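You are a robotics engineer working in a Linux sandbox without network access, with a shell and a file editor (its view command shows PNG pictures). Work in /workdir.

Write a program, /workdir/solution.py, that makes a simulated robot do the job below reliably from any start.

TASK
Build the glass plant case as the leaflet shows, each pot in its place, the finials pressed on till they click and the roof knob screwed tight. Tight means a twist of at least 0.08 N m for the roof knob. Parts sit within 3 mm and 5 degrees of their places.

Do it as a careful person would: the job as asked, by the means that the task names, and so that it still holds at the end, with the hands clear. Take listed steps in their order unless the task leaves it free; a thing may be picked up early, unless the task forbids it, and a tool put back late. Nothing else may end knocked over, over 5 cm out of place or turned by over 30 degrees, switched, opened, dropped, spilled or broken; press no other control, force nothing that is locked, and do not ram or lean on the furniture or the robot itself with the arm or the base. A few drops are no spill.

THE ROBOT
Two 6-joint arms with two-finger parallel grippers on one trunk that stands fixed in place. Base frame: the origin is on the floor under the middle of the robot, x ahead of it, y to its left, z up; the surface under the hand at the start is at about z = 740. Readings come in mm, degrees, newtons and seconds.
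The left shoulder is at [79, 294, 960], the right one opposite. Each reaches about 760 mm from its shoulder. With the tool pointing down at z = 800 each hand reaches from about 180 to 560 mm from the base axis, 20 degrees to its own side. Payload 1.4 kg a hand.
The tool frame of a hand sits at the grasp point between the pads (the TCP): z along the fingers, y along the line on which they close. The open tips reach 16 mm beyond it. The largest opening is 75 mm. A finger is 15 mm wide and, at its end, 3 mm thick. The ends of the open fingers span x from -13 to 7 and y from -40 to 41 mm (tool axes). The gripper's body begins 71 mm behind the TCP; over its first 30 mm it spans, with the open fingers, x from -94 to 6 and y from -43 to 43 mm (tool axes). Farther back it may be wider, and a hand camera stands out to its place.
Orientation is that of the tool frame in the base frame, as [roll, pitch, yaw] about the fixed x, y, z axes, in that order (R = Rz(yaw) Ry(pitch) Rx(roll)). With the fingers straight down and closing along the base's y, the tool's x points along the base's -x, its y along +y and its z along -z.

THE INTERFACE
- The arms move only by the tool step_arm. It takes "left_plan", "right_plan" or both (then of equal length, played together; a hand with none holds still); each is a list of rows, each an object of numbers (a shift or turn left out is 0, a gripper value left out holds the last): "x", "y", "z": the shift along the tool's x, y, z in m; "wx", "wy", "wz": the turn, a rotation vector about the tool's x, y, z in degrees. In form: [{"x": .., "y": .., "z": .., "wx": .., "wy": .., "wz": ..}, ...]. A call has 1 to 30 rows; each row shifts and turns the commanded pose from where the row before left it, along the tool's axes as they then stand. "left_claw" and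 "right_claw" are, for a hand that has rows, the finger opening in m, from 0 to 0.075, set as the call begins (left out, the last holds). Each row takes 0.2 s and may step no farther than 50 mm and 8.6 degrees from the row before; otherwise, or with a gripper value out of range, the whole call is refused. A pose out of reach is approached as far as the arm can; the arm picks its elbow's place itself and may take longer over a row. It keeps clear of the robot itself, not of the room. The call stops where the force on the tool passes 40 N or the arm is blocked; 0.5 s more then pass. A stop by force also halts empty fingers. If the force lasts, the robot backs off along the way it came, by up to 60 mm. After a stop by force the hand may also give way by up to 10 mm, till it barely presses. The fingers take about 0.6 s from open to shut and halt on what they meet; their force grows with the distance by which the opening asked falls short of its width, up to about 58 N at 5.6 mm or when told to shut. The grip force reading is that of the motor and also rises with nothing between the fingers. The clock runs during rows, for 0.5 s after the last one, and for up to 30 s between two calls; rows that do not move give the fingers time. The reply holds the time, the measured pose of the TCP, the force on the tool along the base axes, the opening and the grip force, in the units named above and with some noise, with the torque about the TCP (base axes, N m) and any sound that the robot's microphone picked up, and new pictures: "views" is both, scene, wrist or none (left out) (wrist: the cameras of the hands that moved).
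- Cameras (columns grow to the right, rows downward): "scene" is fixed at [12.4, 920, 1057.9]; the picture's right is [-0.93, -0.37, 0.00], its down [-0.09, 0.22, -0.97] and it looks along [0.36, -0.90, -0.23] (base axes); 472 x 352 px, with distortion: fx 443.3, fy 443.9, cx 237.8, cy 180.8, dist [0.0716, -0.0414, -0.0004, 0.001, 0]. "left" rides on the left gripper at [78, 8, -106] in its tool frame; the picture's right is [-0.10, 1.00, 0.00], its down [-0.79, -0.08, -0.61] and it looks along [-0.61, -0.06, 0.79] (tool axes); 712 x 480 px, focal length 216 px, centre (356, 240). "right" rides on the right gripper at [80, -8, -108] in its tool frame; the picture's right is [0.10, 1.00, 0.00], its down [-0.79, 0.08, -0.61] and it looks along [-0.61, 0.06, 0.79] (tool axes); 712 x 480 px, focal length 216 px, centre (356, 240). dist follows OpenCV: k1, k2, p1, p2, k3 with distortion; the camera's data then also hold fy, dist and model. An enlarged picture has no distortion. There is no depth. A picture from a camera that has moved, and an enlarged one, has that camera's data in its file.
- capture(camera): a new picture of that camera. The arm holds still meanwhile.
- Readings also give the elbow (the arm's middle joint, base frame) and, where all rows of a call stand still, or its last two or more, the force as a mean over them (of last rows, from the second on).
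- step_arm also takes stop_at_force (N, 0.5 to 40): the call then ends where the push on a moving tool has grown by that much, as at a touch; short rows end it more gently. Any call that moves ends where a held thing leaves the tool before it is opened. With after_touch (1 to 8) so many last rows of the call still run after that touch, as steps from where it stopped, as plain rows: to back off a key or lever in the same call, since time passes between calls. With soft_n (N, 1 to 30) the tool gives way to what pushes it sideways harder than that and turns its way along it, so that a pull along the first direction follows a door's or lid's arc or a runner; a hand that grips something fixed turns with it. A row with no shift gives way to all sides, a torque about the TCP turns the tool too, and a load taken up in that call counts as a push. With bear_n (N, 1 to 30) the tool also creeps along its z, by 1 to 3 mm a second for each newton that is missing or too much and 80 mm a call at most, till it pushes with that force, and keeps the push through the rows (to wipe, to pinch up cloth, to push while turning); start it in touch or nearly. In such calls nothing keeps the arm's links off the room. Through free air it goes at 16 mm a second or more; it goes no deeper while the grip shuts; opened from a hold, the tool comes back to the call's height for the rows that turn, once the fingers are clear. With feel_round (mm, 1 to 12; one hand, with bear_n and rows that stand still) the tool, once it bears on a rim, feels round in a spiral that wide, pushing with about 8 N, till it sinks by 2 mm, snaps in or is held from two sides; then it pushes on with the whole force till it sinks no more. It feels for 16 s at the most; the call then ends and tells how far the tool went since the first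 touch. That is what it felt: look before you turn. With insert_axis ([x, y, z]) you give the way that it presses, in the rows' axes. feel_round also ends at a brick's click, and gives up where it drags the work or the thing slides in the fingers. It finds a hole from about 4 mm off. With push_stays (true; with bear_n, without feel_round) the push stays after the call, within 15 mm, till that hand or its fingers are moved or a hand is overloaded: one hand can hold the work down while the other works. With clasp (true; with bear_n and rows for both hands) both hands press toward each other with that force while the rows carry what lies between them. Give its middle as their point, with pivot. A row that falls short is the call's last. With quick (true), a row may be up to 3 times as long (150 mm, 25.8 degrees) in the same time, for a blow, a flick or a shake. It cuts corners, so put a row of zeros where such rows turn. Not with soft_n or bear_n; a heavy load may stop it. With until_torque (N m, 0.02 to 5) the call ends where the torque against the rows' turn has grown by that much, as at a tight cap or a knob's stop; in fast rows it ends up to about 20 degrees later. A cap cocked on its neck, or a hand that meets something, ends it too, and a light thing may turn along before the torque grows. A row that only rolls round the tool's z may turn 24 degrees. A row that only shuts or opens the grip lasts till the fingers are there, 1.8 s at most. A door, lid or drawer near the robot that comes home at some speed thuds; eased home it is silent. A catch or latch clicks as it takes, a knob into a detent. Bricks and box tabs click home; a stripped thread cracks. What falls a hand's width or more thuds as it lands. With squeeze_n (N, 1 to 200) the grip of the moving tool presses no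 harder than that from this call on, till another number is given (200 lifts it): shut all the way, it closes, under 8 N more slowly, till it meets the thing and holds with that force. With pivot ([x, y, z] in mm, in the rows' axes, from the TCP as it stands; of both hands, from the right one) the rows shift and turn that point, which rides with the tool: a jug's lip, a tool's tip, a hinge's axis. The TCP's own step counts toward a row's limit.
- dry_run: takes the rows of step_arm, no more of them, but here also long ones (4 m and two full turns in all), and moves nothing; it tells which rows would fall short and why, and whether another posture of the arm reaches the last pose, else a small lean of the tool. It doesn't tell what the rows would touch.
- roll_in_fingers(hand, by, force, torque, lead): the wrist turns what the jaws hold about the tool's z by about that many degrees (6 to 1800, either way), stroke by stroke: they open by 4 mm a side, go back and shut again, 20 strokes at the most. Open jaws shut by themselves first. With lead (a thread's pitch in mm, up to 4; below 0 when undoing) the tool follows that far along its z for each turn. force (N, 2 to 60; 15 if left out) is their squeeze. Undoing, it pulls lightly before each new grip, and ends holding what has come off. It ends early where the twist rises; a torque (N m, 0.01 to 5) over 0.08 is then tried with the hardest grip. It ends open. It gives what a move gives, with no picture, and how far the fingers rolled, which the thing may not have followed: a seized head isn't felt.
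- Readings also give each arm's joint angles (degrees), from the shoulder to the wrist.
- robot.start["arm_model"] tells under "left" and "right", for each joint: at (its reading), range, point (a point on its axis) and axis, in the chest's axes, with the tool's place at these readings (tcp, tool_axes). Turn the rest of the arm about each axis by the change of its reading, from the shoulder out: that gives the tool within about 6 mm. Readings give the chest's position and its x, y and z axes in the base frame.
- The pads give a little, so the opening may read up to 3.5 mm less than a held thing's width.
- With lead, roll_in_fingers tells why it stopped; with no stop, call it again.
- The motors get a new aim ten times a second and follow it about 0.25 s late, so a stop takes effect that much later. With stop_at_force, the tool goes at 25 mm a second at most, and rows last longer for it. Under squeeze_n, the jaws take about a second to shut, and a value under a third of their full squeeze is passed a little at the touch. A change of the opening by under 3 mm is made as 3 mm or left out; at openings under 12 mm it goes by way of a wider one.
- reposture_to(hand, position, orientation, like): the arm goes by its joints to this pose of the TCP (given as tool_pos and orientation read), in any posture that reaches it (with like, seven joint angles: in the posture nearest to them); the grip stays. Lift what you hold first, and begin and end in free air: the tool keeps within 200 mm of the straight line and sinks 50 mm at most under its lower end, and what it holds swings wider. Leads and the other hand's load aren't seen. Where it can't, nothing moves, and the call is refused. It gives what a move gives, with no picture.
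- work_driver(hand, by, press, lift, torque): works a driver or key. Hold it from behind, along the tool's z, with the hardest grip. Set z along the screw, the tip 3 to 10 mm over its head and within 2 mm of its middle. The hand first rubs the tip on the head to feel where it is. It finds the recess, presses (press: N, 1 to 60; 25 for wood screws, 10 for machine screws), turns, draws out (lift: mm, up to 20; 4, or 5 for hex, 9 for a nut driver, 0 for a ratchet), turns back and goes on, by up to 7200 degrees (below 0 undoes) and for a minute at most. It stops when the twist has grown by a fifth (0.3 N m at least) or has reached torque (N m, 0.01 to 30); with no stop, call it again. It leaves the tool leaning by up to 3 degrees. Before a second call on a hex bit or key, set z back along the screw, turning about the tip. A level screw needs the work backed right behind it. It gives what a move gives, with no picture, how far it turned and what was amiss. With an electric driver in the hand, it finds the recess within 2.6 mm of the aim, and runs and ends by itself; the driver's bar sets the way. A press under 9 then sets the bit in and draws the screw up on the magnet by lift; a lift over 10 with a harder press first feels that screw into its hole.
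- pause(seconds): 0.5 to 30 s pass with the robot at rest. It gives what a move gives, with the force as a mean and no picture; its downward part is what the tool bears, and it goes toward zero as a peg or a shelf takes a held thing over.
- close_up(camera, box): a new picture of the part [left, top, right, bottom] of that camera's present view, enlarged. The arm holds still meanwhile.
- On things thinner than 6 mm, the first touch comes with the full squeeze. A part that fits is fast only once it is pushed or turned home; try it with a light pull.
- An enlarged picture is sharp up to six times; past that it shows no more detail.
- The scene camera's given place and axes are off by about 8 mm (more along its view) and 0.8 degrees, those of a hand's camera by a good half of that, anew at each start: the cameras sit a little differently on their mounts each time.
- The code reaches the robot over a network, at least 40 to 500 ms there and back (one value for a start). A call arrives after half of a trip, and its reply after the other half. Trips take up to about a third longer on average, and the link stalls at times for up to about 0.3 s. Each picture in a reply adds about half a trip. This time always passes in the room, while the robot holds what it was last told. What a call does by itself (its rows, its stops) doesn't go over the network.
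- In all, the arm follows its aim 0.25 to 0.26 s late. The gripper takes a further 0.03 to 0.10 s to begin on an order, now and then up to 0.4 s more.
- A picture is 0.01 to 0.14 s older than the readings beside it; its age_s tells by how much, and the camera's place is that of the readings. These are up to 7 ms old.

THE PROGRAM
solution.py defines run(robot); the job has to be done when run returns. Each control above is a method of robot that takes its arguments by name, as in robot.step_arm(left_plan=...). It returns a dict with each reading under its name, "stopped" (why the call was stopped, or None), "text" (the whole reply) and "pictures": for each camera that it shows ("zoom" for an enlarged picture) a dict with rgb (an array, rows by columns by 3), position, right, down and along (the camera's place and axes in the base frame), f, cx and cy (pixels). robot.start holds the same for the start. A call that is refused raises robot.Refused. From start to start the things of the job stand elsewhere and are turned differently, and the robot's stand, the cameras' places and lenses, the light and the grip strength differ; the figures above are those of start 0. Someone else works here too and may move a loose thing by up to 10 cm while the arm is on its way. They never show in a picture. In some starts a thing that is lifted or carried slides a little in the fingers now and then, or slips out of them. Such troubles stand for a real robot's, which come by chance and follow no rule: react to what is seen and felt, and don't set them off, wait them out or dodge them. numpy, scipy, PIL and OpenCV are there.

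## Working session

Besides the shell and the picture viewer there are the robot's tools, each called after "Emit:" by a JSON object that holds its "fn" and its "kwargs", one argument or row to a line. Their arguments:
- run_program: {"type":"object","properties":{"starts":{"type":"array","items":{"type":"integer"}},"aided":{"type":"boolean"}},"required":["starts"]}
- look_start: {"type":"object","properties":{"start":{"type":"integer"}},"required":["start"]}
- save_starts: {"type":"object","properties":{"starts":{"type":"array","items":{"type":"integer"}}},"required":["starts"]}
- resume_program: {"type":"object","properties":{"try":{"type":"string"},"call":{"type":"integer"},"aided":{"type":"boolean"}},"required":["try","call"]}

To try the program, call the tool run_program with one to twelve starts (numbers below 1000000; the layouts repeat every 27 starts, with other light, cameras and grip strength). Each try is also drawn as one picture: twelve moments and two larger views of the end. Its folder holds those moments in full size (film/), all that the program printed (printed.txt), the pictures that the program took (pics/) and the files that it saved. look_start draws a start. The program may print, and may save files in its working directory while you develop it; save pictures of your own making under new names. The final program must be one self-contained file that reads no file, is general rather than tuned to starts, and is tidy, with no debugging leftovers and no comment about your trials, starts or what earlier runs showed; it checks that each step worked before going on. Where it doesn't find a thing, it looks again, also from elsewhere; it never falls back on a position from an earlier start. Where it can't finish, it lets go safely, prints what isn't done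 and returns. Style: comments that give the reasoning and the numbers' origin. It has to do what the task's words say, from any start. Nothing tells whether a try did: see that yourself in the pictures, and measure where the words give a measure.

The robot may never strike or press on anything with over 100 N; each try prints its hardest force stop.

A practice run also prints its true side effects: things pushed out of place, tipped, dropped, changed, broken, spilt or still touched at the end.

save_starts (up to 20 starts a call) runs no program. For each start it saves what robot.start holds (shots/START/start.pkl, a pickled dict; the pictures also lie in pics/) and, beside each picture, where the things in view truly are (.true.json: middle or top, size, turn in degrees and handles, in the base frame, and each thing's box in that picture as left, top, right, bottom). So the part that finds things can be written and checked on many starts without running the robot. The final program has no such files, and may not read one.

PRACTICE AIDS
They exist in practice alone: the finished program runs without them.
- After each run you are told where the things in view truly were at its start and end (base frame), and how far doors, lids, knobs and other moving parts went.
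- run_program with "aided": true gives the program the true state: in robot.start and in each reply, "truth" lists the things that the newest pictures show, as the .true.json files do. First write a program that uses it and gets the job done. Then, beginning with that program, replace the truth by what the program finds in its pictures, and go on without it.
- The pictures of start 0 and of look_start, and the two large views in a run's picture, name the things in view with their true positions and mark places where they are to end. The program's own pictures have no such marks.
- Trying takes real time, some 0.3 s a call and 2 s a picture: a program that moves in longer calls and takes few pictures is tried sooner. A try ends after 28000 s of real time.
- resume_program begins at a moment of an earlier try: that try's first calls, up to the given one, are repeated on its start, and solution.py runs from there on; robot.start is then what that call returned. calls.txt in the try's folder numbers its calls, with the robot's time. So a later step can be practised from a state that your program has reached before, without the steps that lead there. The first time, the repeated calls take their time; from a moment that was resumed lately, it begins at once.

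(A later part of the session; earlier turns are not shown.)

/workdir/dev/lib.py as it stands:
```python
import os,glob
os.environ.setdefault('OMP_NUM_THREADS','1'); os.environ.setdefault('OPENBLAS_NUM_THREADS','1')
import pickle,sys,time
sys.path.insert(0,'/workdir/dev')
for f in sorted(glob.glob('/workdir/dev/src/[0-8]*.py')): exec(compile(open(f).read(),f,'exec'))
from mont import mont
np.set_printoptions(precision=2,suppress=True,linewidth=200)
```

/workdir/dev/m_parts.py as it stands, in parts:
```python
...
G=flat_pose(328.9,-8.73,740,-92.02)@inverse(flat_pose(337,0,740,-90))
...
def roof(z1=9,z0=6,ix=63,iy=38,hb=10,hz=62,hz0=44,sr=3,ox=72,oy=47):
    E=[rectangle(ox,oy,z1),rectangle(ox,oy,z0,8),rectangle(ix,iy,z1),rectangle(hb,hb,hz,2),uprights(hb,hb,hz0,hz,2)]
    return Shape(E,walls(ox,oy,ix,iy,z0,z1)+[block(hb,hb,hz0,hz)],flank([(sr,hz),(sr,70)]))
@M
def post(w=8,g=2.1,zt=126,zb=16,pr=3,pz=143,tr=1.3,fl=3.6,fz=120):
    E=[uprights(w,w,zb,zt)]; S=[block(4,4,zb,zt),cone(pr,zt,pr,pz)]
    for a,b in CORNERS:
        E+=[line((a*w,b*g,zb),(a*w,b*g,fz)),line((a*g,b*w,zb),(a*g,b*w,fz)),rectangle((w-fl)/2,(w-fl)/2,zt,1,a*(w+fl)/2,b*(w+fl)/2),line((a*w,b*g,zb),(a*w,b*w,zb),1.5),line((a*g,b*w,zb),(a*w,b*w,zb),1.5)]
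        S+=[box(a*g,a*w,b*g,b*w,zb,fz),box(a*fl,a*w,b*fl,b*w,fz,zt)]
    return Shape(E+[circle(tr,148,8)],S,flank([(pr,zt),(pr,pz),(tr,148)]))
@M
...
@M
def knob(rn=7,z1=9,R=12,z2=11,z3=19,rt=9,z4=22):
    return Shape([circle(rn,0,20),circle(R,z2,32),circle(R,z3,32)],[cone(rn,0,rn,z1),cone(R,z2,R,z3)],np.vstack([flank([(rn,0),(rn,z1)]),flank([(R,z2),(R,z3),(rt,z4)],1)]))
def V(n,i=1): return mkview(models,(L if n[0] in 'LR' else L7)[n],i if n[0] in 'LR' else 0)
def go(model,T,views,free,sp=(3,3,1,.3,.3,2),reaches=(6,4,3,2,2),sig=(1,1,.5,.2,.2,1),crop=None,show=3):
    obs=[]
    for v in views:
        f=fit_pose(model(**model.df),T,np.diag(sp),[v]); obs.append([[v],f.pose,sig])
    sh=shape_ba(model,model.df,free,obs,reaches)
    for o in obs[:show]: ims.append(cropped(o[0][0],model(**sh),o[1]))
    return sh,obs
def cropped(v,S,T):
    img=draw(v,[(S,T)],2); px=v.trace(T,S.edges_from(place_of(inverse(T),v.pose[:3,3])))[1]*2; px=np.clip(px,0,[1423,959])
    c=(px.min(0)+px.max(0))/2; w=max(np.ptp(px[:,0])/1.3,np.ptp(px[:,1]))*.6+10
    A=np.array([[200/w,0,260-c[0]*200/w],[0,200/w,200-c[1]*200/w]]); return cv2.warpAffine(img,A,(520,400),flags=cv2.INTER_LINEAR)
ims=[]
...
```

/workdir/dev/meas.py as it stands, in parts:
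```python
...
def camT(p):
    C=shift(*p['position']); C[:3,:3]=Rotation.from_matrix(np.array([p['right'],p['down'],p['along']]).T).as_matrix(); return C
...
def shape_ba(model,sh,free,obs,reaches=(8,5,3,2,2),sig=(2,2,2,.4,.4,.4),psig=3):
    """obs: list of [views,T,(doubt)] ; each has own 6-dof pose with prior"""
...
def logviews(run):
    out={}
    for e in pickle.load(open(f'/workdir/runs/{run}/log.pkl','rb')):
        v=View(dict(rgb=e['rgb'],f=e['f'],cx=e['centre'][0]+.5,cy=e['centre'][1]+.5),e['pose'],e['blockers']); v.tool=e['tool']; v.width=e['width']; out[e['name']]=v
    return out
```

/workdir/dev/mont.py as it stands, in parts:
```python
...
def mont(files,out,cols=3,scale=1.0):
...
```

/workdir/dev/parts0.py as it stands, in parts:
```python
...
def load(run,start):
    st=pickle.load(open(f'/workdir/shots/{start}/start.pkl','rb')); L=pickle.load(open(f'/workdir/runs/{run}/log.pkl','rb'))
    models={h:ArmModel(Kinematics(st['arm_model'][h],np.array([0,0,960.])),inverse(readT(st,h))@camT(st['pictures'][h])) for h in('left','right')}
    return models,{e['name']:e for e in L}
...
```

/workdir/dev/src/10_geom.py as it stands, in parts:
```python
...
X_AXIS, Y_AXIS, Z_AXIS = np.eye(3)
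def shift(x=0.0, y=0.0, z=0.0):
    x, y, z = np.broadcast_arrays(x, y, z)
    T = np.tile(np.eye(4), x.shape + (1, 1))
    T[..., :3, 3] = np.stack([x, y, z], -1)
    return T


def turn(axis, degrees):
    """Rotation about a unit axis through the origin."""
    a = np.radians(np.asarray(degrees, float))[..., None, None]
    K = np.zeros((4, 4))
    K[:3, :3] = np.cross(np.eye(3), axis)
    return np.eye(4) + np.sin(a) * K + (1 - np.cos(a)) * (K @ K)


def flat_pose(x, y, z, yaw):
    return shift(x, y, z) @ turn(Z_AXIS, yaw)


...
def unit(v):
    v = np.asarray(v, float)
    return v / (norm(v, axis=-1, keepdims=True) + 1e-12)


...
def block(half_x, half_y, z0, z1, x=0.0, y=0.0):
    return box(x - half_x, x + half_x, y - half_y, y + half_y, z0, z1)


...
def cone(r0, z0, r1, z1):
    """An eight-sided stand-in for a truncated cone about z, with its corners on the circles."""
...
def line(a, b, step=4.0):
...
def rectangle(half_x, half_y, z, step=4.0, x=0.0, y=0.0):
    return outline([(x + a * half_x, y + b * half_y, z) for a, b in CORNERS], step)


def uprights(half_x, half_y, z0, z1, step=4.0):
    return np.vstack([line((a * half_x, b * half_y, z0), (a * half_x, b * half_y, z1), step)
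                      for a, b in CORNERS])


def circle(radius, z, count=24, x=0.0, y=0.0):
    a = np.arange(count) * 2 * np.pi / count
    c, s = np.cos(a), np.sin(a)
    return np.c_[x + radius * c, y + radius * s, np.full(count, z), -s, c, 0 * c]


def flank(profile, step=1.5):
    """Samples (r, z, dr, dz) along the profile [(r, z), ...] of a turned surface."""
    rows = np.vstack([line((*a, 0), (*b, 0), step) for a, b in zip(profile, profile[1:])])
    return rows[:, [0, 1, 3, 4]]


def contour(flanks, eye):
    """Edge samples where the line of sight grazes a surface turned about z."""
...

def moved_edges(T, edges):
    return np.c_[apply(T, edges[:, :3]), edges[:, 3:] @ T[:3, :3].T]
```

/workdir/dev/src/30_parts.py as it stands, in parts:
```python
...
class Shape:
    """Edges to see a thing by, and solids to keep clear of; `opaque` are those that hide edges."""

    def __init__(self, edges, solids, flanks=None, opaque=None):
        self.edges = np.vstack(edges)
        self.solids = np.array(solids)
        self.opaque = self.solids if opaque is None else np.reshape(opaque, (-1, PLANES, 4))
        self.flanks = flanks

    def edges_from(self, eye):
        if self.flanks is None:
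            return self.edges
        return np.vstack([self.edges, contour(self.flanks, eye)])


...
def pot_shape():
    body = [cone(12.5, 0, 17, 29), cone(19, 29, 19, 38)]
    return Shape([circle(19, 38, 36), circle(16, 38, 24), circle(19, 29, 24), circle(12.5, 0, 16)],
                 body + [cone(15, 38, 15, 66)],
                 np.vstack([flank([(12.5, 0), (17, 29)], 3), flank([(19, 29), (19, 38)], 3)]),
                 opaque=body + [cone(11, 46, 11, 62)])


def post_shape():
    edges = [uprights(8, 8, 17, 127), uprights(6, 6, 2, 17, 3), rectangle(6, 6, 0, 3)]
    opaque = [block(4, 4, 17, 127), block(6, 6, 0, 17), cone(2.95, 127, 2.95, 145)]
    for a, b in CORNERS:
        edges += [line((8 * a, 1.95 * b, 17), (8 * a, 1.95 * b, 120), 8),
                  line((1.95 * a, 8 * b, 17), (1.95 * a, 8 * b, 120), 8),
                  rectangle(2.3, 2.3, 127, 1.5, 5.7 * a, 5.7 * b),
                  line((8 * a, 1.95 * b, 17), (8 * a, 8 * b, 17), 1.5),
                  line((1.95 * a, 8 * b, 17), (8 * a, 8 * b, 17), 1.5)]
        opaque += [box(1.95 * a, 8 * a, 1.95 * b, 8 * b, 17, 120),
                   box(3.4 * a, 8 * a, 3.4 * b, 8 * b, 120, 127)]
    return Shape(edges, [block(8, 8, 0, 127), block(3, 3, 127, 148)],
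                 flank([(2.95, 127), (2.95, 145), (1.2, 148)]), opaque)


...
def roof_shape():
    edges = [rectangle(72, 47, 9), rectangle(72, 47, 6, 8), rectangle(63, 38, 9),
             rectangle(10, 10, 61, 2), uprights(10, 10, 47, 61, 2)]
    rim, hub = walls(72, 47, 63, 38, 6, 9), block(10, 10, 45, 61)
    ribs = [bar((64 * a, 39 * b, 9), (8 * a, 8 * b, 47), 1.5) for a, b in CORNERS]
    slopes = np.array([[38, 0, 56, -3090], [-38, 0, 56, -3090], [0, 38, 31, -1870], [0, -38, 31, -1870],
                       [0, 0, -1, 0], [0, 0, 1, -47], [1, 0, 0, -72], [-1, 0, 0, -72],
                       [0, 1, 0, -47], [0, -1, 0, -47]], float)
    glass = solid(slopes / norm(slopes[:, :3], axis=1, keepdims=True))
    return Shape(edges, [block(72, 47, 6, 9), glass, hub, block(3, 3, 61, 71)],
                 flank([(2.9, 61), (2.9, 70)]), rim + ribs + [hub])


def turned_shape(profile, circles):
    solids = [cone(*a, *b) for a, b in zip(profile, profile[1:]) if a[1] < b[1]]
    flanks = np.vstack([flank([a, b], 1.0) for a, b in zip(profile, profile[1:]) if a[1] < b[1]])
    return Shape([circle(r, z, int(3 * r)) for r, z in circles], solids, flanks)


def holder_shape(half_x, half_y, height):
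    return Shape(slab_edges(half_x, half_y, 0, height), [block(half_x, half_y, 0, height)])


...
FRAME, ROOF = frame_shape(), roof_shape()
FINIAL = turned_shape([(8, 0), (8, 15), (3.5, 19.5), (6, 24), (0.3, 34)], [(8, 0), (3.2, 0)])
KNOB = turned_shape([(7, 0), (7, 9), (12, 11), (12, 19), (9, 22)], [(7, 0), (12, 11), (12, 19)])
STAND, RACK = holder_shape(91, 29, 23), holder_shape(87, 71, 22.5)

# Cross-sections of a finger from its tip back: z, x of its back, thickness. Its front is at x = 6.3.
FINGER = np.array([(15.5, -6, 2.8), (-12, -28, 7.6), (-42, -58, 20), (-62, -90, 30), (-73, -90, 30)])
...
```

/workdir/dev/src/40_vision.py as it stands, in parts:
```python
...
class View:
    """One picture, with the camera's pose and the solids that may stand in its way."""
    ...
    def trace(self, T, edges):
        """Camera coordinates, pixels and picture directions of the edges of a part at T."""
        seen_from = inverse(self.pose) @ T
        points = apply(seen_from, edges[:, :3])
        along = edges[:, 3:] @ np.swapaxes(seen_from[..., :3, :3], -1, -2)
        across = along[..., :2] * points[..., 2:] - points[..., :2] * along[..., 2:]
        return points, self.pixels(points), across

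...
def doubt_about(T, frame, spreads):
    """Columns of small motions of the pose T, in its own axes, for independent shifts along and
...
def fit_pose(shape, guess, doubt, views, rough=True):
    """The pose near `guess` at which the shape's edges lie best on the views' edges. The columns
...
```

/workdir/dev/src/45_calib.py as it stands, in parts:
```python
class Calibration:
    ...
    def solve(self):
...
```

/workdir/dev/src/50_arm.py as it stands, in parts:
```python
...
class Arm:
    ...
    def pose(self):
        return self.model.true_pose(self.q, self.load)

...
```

View /workdir/pics/m.png

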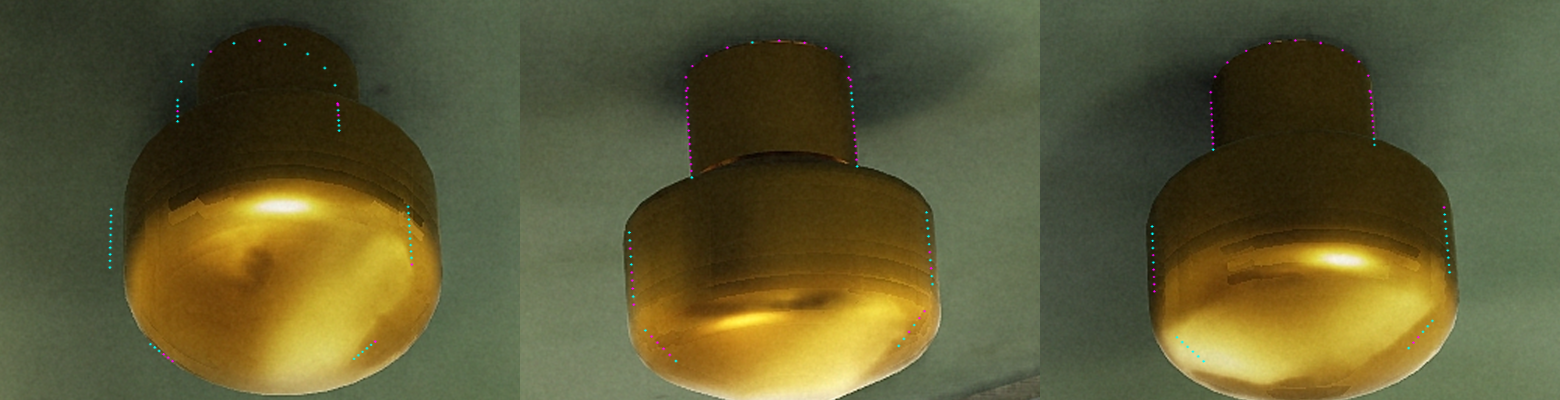

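View /workdir/pics/m1.png

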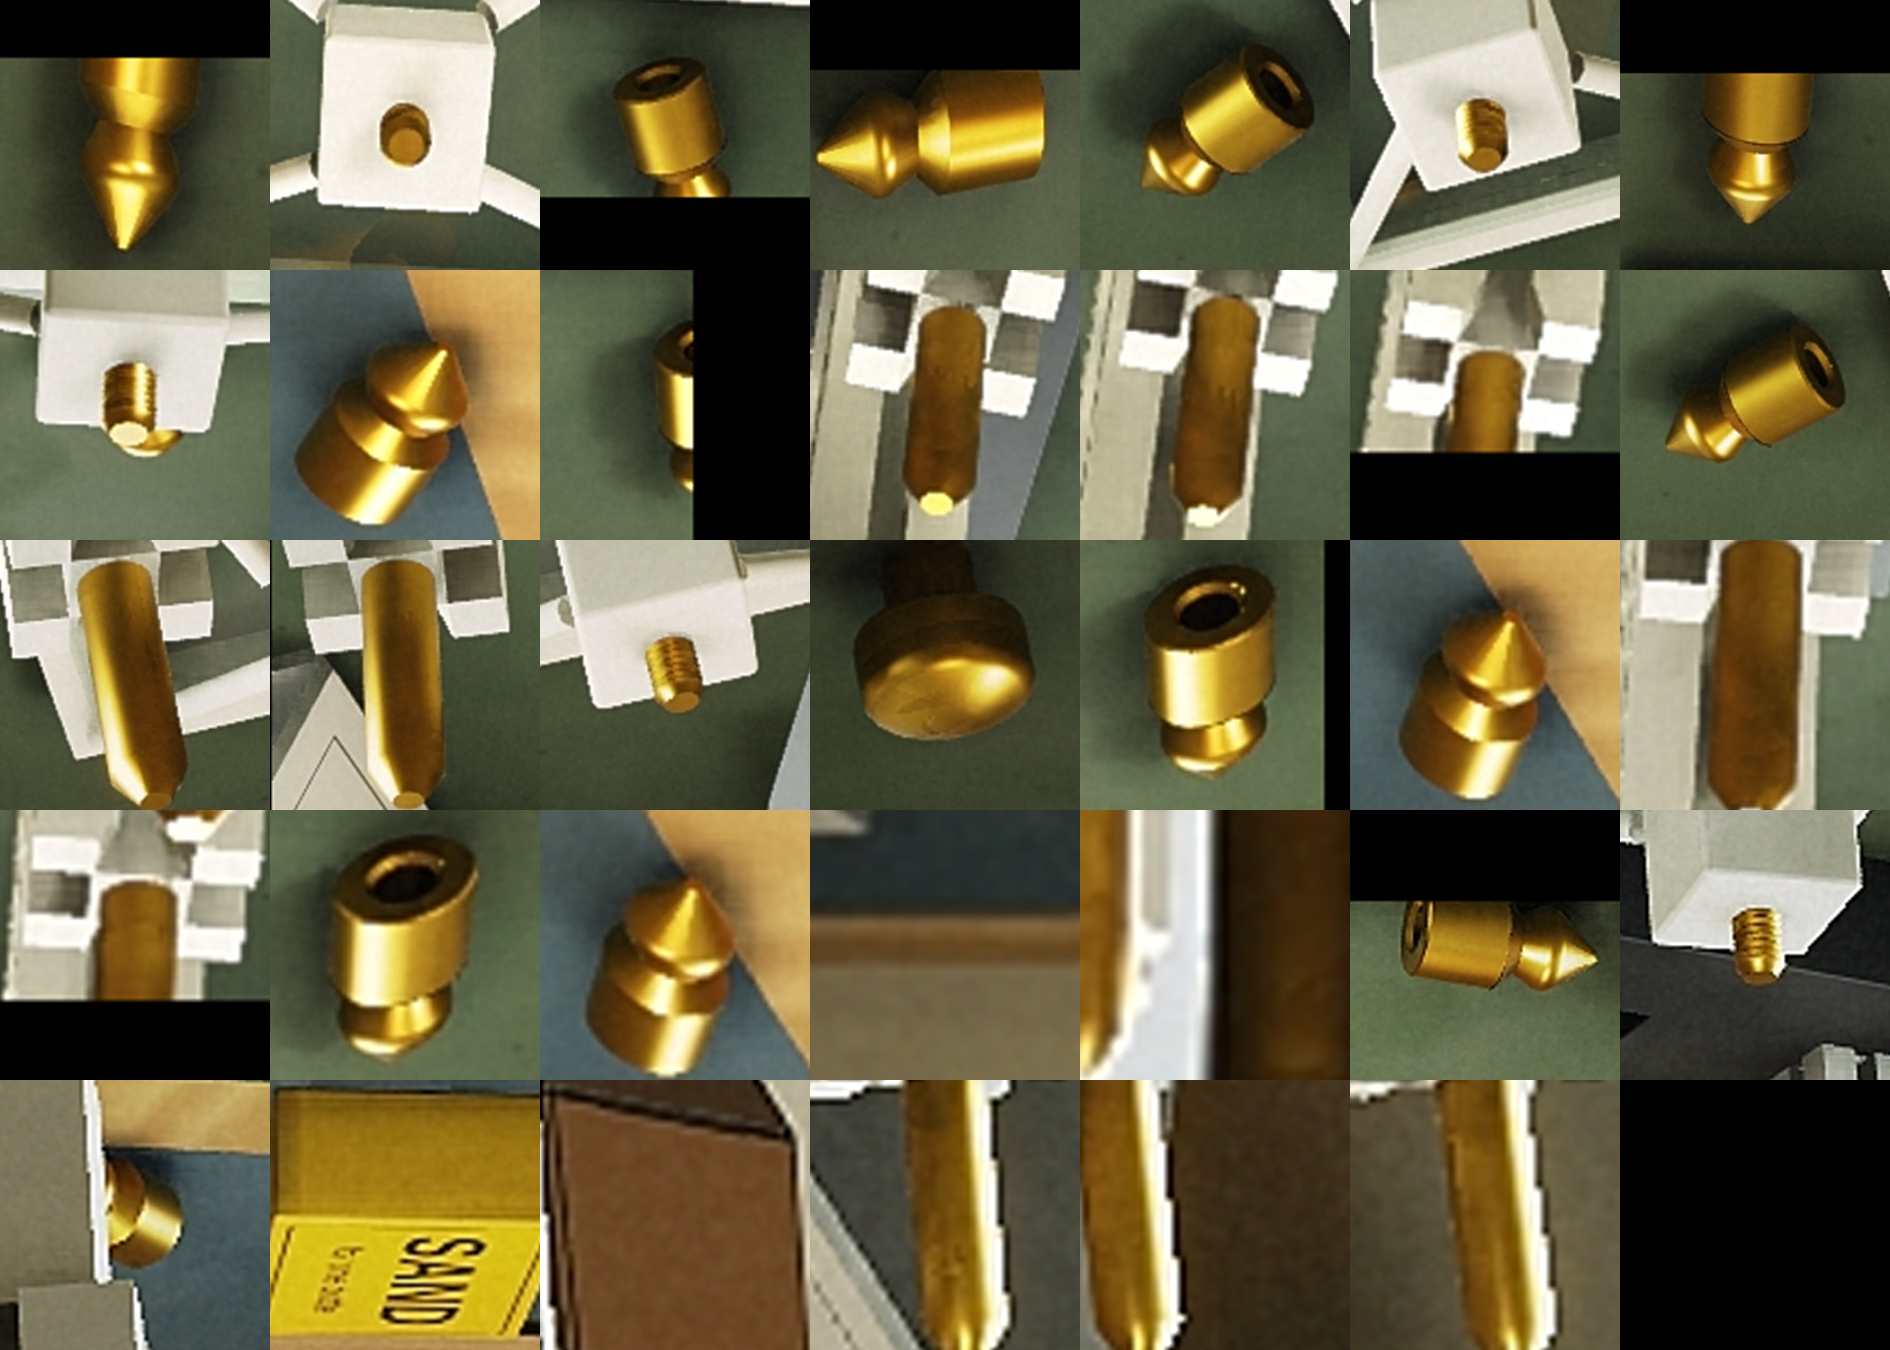

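```bash
cd /workdir/dev; python3 - <<'E'
s=open('src/10_geom.py').read()
a=s.index("def flank("); b=s.index("def moved_edges")
s=s[:a]+'''class Turned:
    """A surface turned about z from the profile [(r, z), ...], whose outline depends on the eye."""

    def __init__(self, profile, step=1.5):
        points = np.array(profile, float)
        ways = unit(np.diff(points, axis=0))
        flanks = [line((*a, 0), (*b, 0), step) for a, b in zip(points, points[1:]) if a[1] != b[1]]
        self.flanks = np.vstack(flanks)[:, [0, 1, 3, 4]]
        rims = [(circle(r, z, max(8, round(5 * r / step))), [*before, *after])
                for (r, z), before, after in zip(points[1:], ways, ways[1:])]
        self.rims = np.vstack([np.zeros((0, 10))]
                              + [np.c_[rim, np.tile(sides, (len(rim), 1))] for rim, sides in rims])

    def outline(self, eye):
        """Edge samples where the line of sight grazes a flank, or a rim between a flank that
        faces the eye and one that faces away."""
        x, y, z = self.rims[:, :3].T
        outwards = (x * (eye[0] - x) + y * (eye[1] - y)) / np.hypot(x, y)
        faces = self.rims[:, [7, 9]] * outwards[:, None] > self.rims[:, [6, 8]] * (eye[2] - z)[:, None]
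        rows = [self.rims[faces[:, 0] != faces[:, 1], :6]]
        r, z, dr, dz = self.flanks.T
        cosine = (r + dr / dz * (eye[2] - z)) / max(np.hypot(eye[0], eye[1]), 1e-6)
        for side in (1, -1):
            a = np.arctan2(eye[1], eye[0]) + side * np.arccos(np.clip(cosine, -1, 1))
            c, s = np.cos(a), np.sin(a)
            rows.append(np.c_[r * c, r * s, z, dr * c, dr * s, dz][np.abs(cosine) < 0.97])
        return np.vstack(rows)


'''+s[b:]
open('src/10_geom.py','w').write(s)
s=open('src/30_parts.py').read()
s=s.replace('''flanks=None, opaque=None):
        self.edges = np.vstack(edges)''','''turned=None, opaque=None):
        self.edges = np.vstack([np.zeros((0, 6)), *edges])''').replace("self.flanks = flanks","self.turned = turned")
s=s.replace('''        if self.flanks is None:
            return self.edges
        return np.vstack([self.edges, contour(self.flanks, eye)])''','''        return np.vstack([self.edges, self.turned.outline(eye)]) if self.turned else self.edges''')
s=s.replace('''    return Shape([circle(19, 38, 36), circle(16, 38, 24), circle(19, 29, 24), circle(12.5, 0, 16)],
                 body + [cone(15, 38, 15, 66)],
                 np.vstack([flank([(12.5, 0), (17, 29)], 3), flank([(19, 29), (19, 38)], 3)]),
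''','''    return Shape([circle(19, 38, 40), circle(16, 38, 24)], body + [cone(15, 38, 15, 66)],
                 Turned([(0, 0), (12.5, 0), (17, 29), (19, 29), (19, 38)], 3),
''')
s=s.replace("flank([(2.95, 127), (2.95, 145), (1.2, 148)])","Turned([(2.95, 127), (2.95, 145), (1.2, 148), (0, 148)])").replace("flank([(2.9, 61), (2.9, 70)])","Turned([(2.9, 61), (2.9, 70), (1.9, 71), (0, 71)])")
a=s.index("def turned_shape"); b=s.index("def holder_shape")
s=s[:a]+'''def turned_shape(profile):
    solids = [cone(*a, *b) for a, b in zip(profile, profile[1:]) if a[1] < b[1]]
    return Shape([], solids, Turned([(0, 0), *profile, (0, profile[-1][1])], 1.0))


'''+s[b:]
s=s.replace(", [(8, 0), (3.2, 0)])",")").replace(", [(7, 0), (12, 11), (12, 19)])",")")
open('src/30_parts.py','w').write(s)
s=open('m_parts.py').read()
s=s.replace("flank([(sr,hz),(sr,70)])","Turned([(sr,hz),(sr,70)])").replace("flank([(pr,zt),(pr,pz),(tr,148)])","Turned([(pr,zt),(pr,pz),(tr,148),(0,148)])")
open('m_parts.py','w').write(s)
E
cat > m_small.py <<'E'
from m_parts import *
A=logviews('010_start3'); B=logviews('008_start3')
@M
def knob(rn=7,z1=11,R=12.5,z2=14.5,z3=22,rt=10,z4=25,z5=27.5):
    return turned_shape([(rn,0),(rn,z1),(R,z2),(R,z3),(rt,z4),(2,z5)])
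vs=[A[f'knob{i}'] for i in range(3)]
obs=[]
for v in vs:
    f=fit_pose(knob(**knob.df),flat_pose(465,-86,740,0),np.diag([3,3,.1,.1,.1,.1]),[v]); print(f.share,f.pose[:3,3]); obs.append([[v],f.pose.copy(),(1,1,.2,.1,.1,.1)])
sh=shape_ba(knob,knob.df,list(knob.df),obs,(14,10,6,4,3,3))
for o in obs: ims.append(cropped(o[0][0],knob(**sh),o[1]))
@M
def finial(R=8,z1=15,rn=3.8,z2=19,rb=6.3,z3=23.5,z5=25.5,rc=6,z4=35):
    return turned_shape([(R,0),(R,z1),(rn,z2),(rb,z3),(rc,z5),(.6,z4)])
def lying(x,y,yaw,R=8): return flat_pose(x,y,740+R,yaw)@turn(Y_AXIS,90)@shift(z=-14)
obs=[]
for v,p in [(V('R3'),(339.8,-281.8)),(V('R3'),(490.5,-234.7)),(V('R4'),(491.4,-233.3)),(V('R6'),(464.5,-512.2)),(V('R7',2),(490.2,-234.7)),(B['post'],(487.3,-232.9)),(B['post'],(465.3,-512.4)),(B['tenon1'],(338,-282))]:
    best=max((fit_pose(finial(**finial.df),lying(*p,y),doubt_about(lying(*p,y),shift(*p,748),[3,3,.3,.3,.3,12]),[v]) for y in range(0,360,20)),key=lambda f:f.share)
    print(best.share,best.count,best.pose[:3,3],best.pose[:3,2]); obs.append([[v],best.pose,(.3,1,1,2,.5,.1)])
sh=shape_ba(finial,finial.df,list(finial.df),obs,(5,4,3,2,2))
for o in obs: ims.append(cropped(o[0][0],finial(**sh),o[1]))
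@M
def stand(hx=91,hy=22,h=21):
    return Shape([rectangle(hx,hy,h),uprights(hx,hy,0,h),rectangle(hx,hy,0,8)],[block(hx,hy,0,h)])
go(stand,G@flat_pose(521.5,-363,740,-12),[B['post'],B['held2'],B['tenon1'],V('R7',1),V('R7',3),V('R6',3)],['hx','hy','h'],reaches=(25,15,10,6,3,2),show=3)
go(rack,G@flat_pose(455,235.5,740,-96),[V('L10'),V('L12'),B['rack0'],A['pane']],['hx','hy','h'],reaches=(15,10,6,3,2),show=1)
mont(ims,'/workdir/pics/m.png',5,.75)
E
sed -i 's/^def knob(rn=7,z1=9/def knob0(rn=7,z1=9/' m_parts.py; python3 m_small.py
```

```text
0.3333333333333333 [466.5  -84.04 740.02]
0.4090909090909091 [465.2  -86.48 740.  ]
0.26666666666666666 [462.92 -85.77 740.01]
med 0.76 317 rn=6.97(0.02) z1=9.64(0.07) R=12.50(0.00) z2=13.32(0.06) z3=23.23(0.08) rt=11.89(0.11) z4=24.05(0.09) z5=26.90(0.01)
0.5581395348837209 24 [ 335.48 -276.24  748.  ] [-0.09 -1.   -0.  ]
0.45689655172413796 53 [ 474.14 -240.96  747.99] [ 0.95  0.32 -0.  ]
0.3939393939393939 39 [ 483.22 -248.84  747.97] [ 0.02  1.   -0.  ]
0.4954954954954955 55 [ 475.   -525.86  748.01] [-0.63  0.78 -0.  ]
0.5175438596491229 59 [ 475.64 -241.96  747.98] [ 0.93  0.37 -0.  ]
0.5 58 [ 473.87 -238.44  747.99] [ 0.95  0.33 -0.  ]
0.49107142857142855 55 [ 481.04 -526.26  748.04] [-0.74  0.67  0.  ]
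0.5964912280701754 34 [ 333.64 -287.54  747.86] [-0.07  1.   -0.  ]
med 0.48 527 R=8.09(0.04) z1=14.84(0.21) rn=3.90(0.16) z2=18.81(0.24) rb=6.37(0.12) z3=23.21(0.32) z5=24.42(0.30) rc=6.29(0.13) z4=32.52(0.21)
med 0.43 329 hx=89.55(0.22) hy=21.83(0.08) h=21.41(0.13)
med 0.13 589 hx=87.26(0.32) hy=71.18(0.26) h=22.12(1.00)
```

View /workdir/pics/m.png

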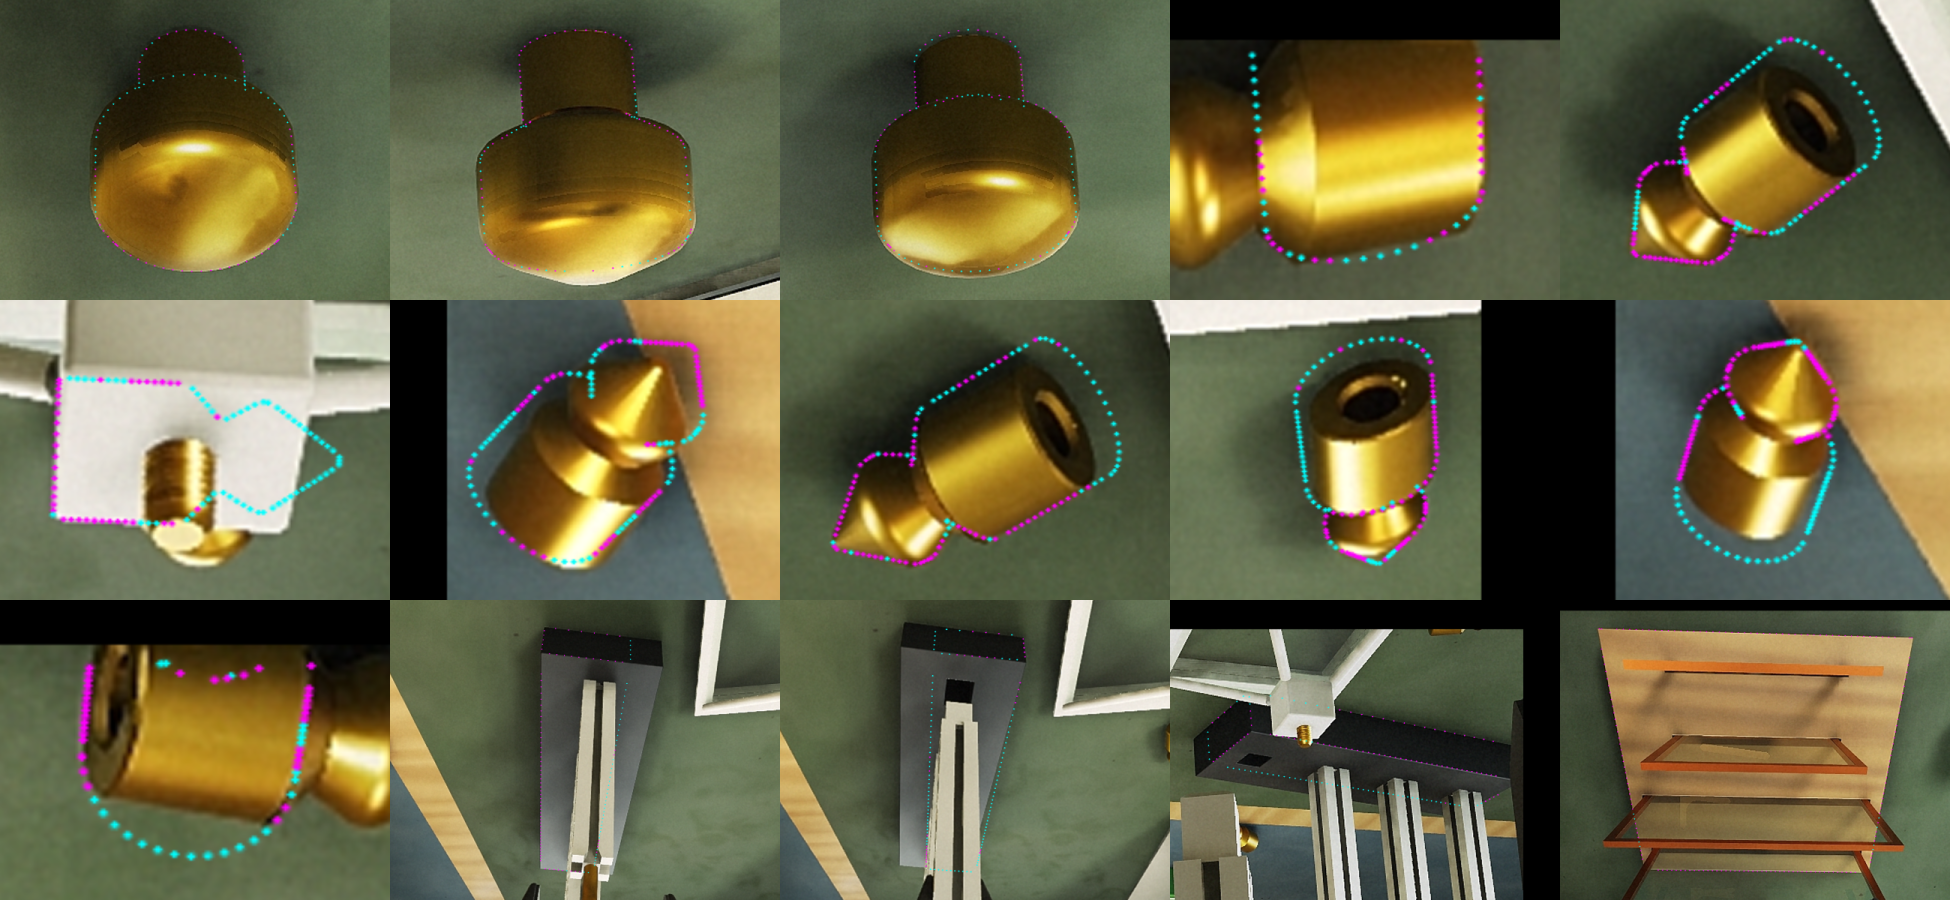

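```bash
cd /workdir/dev; python3 - <<'E'
s=open('m_small.py').read()
s=s.replace("rn=7,z1=11,R=12.5,z2=14.5,z3=22,rt=10,z4=25,z5=27.5","rn=7,z1=10,R=13,z2=13.3,z3=23,rt=10,z4=25.5,z5=28.5").replace("(2,z5)","(1,z5)")
s=s.replace("R=8,z1=15,rn=3.8,z2=19,rb=6.3,z3=23.5,z5=25.5,rc=6,z4=35","R=7,z1=13,rn=3.6,z2=16.5,rb=6,z3=21,z5=22.5,rc=5.8,z4=30").replace("yaw,R=8)","yaw,R=7)").replace("(V('R3'),(339.8,-281.8)),","(V('R3'),(339.8,-281.8)),").replace("(V('R4'),(491.4,-233.3)),","").replace(",(B['tenon1'],(338,-282))","")
s=s.replace("hx=91,hy=22,h=21","hx=90,hy=30,h=22").replace("reaches=(25,15,10,6,3,2)","reaches=(10,6,3,2)")
s=s.replace("shift(*p,748),[3,3,.3,.3,.3,12]","shift(*p,748),[3,3,.3,.3,.3,10]")
open('m_small.py','w').write(s)
E
python3 m_small.py
```

```text
0.7807017543859649 [466.19 -84.22 740.02]
0.5693430656934306 [466.13 -87.44 739.98]
0.8319327731092437 [465.23 -86.12 739.98]
med 0.48 355 rn=7.00(0.03) z1=9.65(0.08) R=13.01(0.02) z2=13.20(0.05) z3=22.50(0.08) rt=11.56(0.09) z4=24.57(0.08) z5=29.43(0.08)
0.6233766233766234 48 [ 328.34 -279.    747.01] [ 0.98 -0.22  0.  ]
0.6504854368932039 67 [ 477.6  -238.75  747.02] [ 0.95  0.32 -0.  ]
0.5816326530612245 57 [ 477.16 -525.5   746.98] [-0.69  0.72  0.  ]
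0.7029702970297029 71 [ 478.25 -238.47  746.99] [ 0.96  0.28 -0.  ]
0.6697247706422018 73 [ 477.03 -236.32  747.11] [ 0.96  0.29 -0.  ]
0.7425742574257426 75 [ 478.48 -525.77  747.03] [-0.69  0.72  0.  ]
med 0.37 532 R=7.28(0.04) z1=12.83(0.15) rn=3.27(0.15) z2=16.81(0.19) rb=6.25(0.11) z3=19.99(0.28) z5=21.61(0.22) rc=6.25(0.12) z4=28.97(0.15)
med 0.15 599 hx=89.71(0.17) hy=29.99(0.04) h=21.71(0.09)
med 0.13 589 hx=87.26(0.32) hy=71.18(0.26) h=22.12(1.00)
```

View /workdir/pics/m.png

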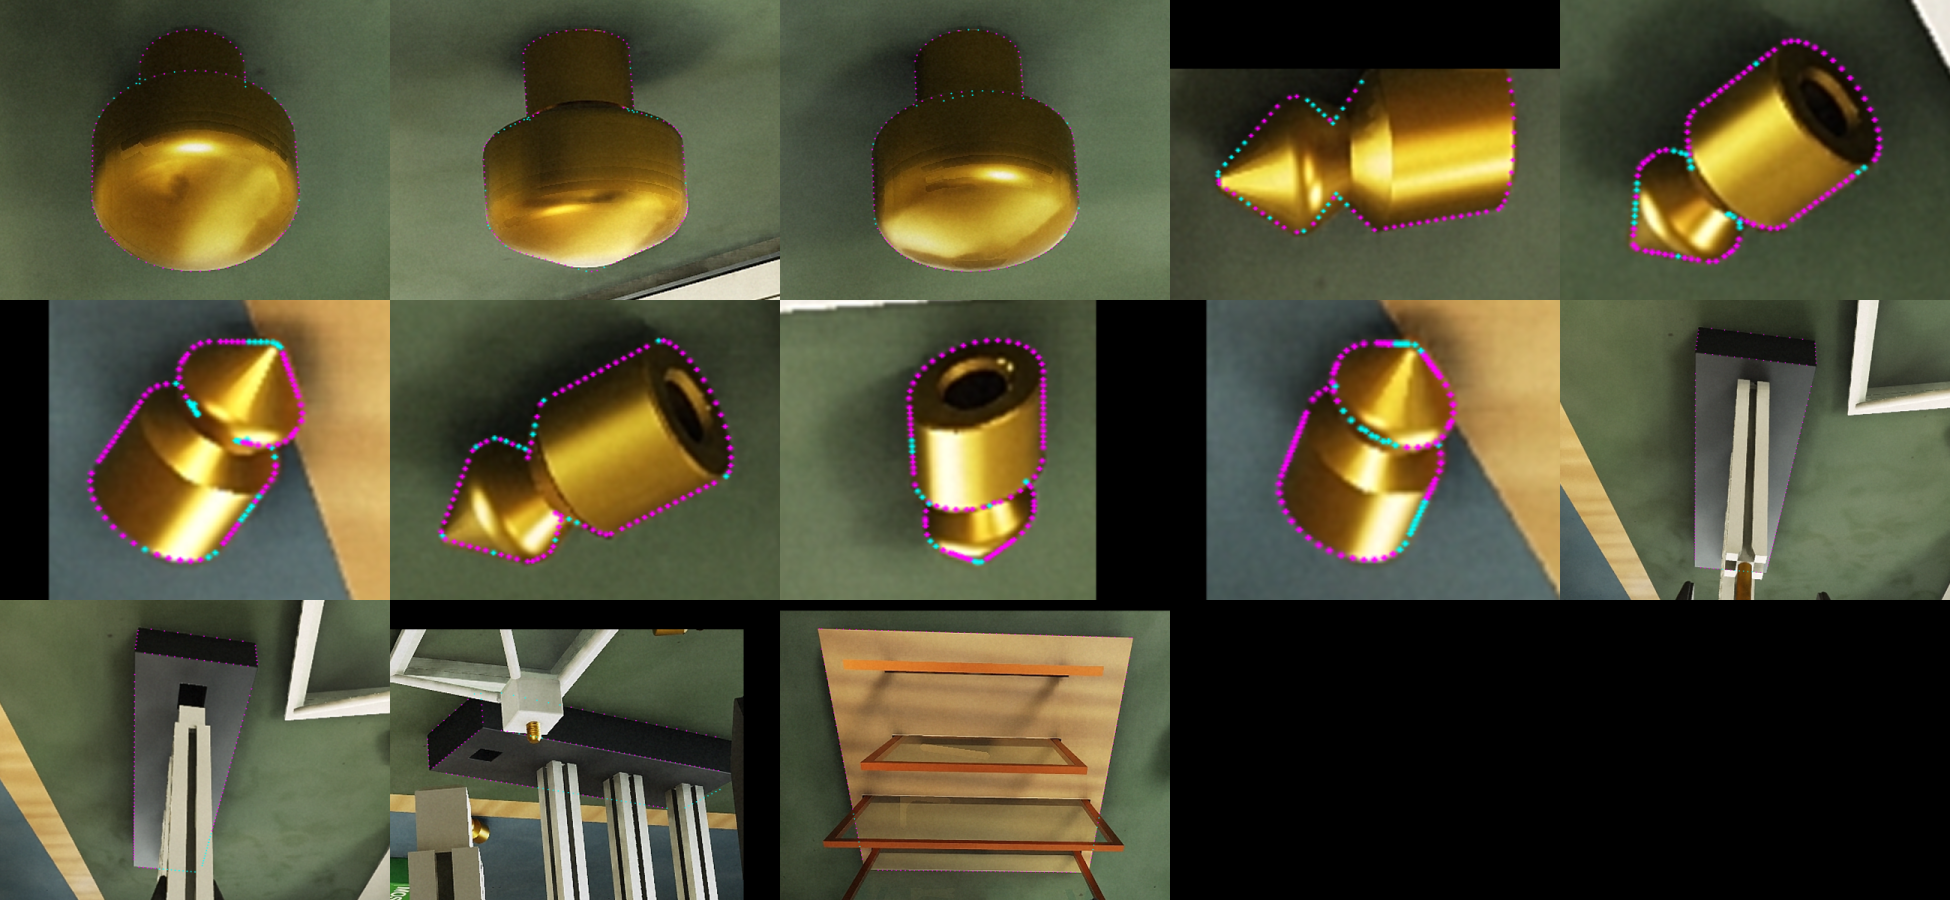

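```bash
cd /workdir/dev; python3 - <<'E'
s=open('src/30_parts.py').read()
a=s.index("FINIAL = "); b=s.index("# Cross-sections")
s=s[:a]+'''FINIAL = turned_shape([(7.2, 0), (7.2, 13), (3.4, 16.8), (6.2, 20.2), (6, 21.8), (0.6, 29)])
KNOB = turned_shape([(7, 0), (7, 9.7), (13, 13.2), (13, 22.5), (11.5, 24.6), (1, 29.4)])
STAND, RACK = holder_shape(90, 30, 22), holder_shape(87, 71, 22)

'''+s[b:]
open('src/30_parts.py','w').write(s)
E
cat > m_plat.py <<'E'
from meas import *
ims=[]
for s in (0,3,5,8,11,16):
    st=pickle.load(open(f'/workdir/shots/{s}/start.pkl','rb')); p=st['pictures']['scene']; print(p['position'])
    v=View(p,camT(p)); img=cv2.resize((255*(p['rgb'][:,:,::-1]/255.)**.55).astype(np.uint8),None,fx=1.35,fy=1.35)
    hx,hy,z1,z0=[float(a) for a in sys.argv[1:5]]
    E=np.vstack([rectangle(200,hy,z1,8,hx-200),rectangle(200,hy,z0,8,hx-200)])
    pts,px,_=v.trace(np.eye(4),E)
    for u in px[pts[:,2]>50]*1.35: cv2.circle(img,(int(u[0]),int(u[1])),1,(255,0,255),-1)
    ims.append(img)
mont(ims,'/workdir/pics/m.png',3,1)
E
python3 m_plat.py 150 400 880 830
```

```text
[  12.4  920.  1057.9]
[-119.8  824.9 1217.7]
[ -95.5 1225.5 1331.8]
[-104.2 1118.8 1435.1]
[ -52.5 -787.6 1279.9]
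[ 238.2  942.7 1078.7]
```

View /workdir/pics/m.png

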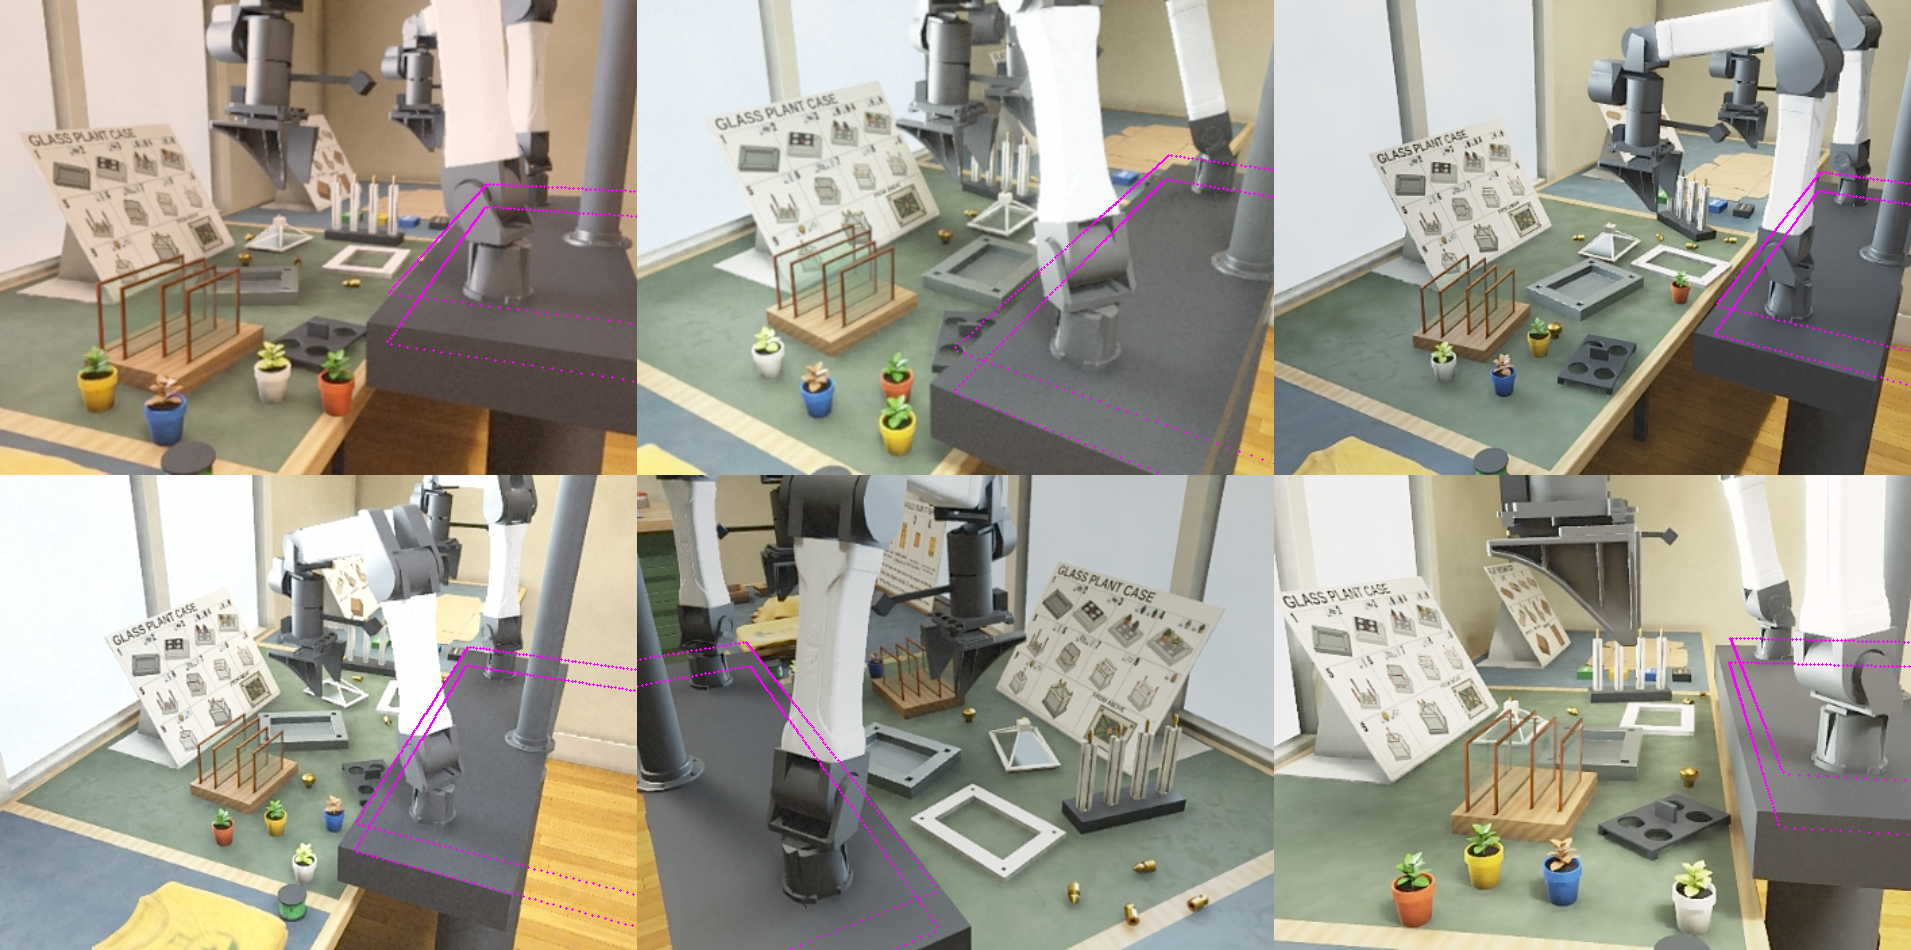

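```bash
cd /workdir/dev; python3 - <<'E'
from meas import *
def tri(obs):
    A=np.zeros((3,3)); b=np.zeros(3)
    for s,u in obs:
        p=pickle.load(open(f'/workdir/shots/{s}/start.pkl','rb'))['pictures']['scene']; C=camT(p); u=(np.array(u)/1.35-[p['cx'],p['cy']])/p['f']; u=u/(1+.07*u@u)
        d=unit(C[:3,:3]@np.r_[u,1]); P=np.eye(3)-np.outer(d,d); A+=P; b+=P@C[:3,3]
    return np.linalg.solve(A,b)
print(tri([(0,(368,320)),(3,(295,375)),(5,(423,337)),(8,(339,373)),(16,(481,340))]))
print(tri([(0,(366,383)),(3,(295,441)),(5,(421,368)),(8,(339,402)),(16,(481,404))]))
E
```

```text
[170.81 412.28 844.94]
[168.43 416.84 785.19]
```

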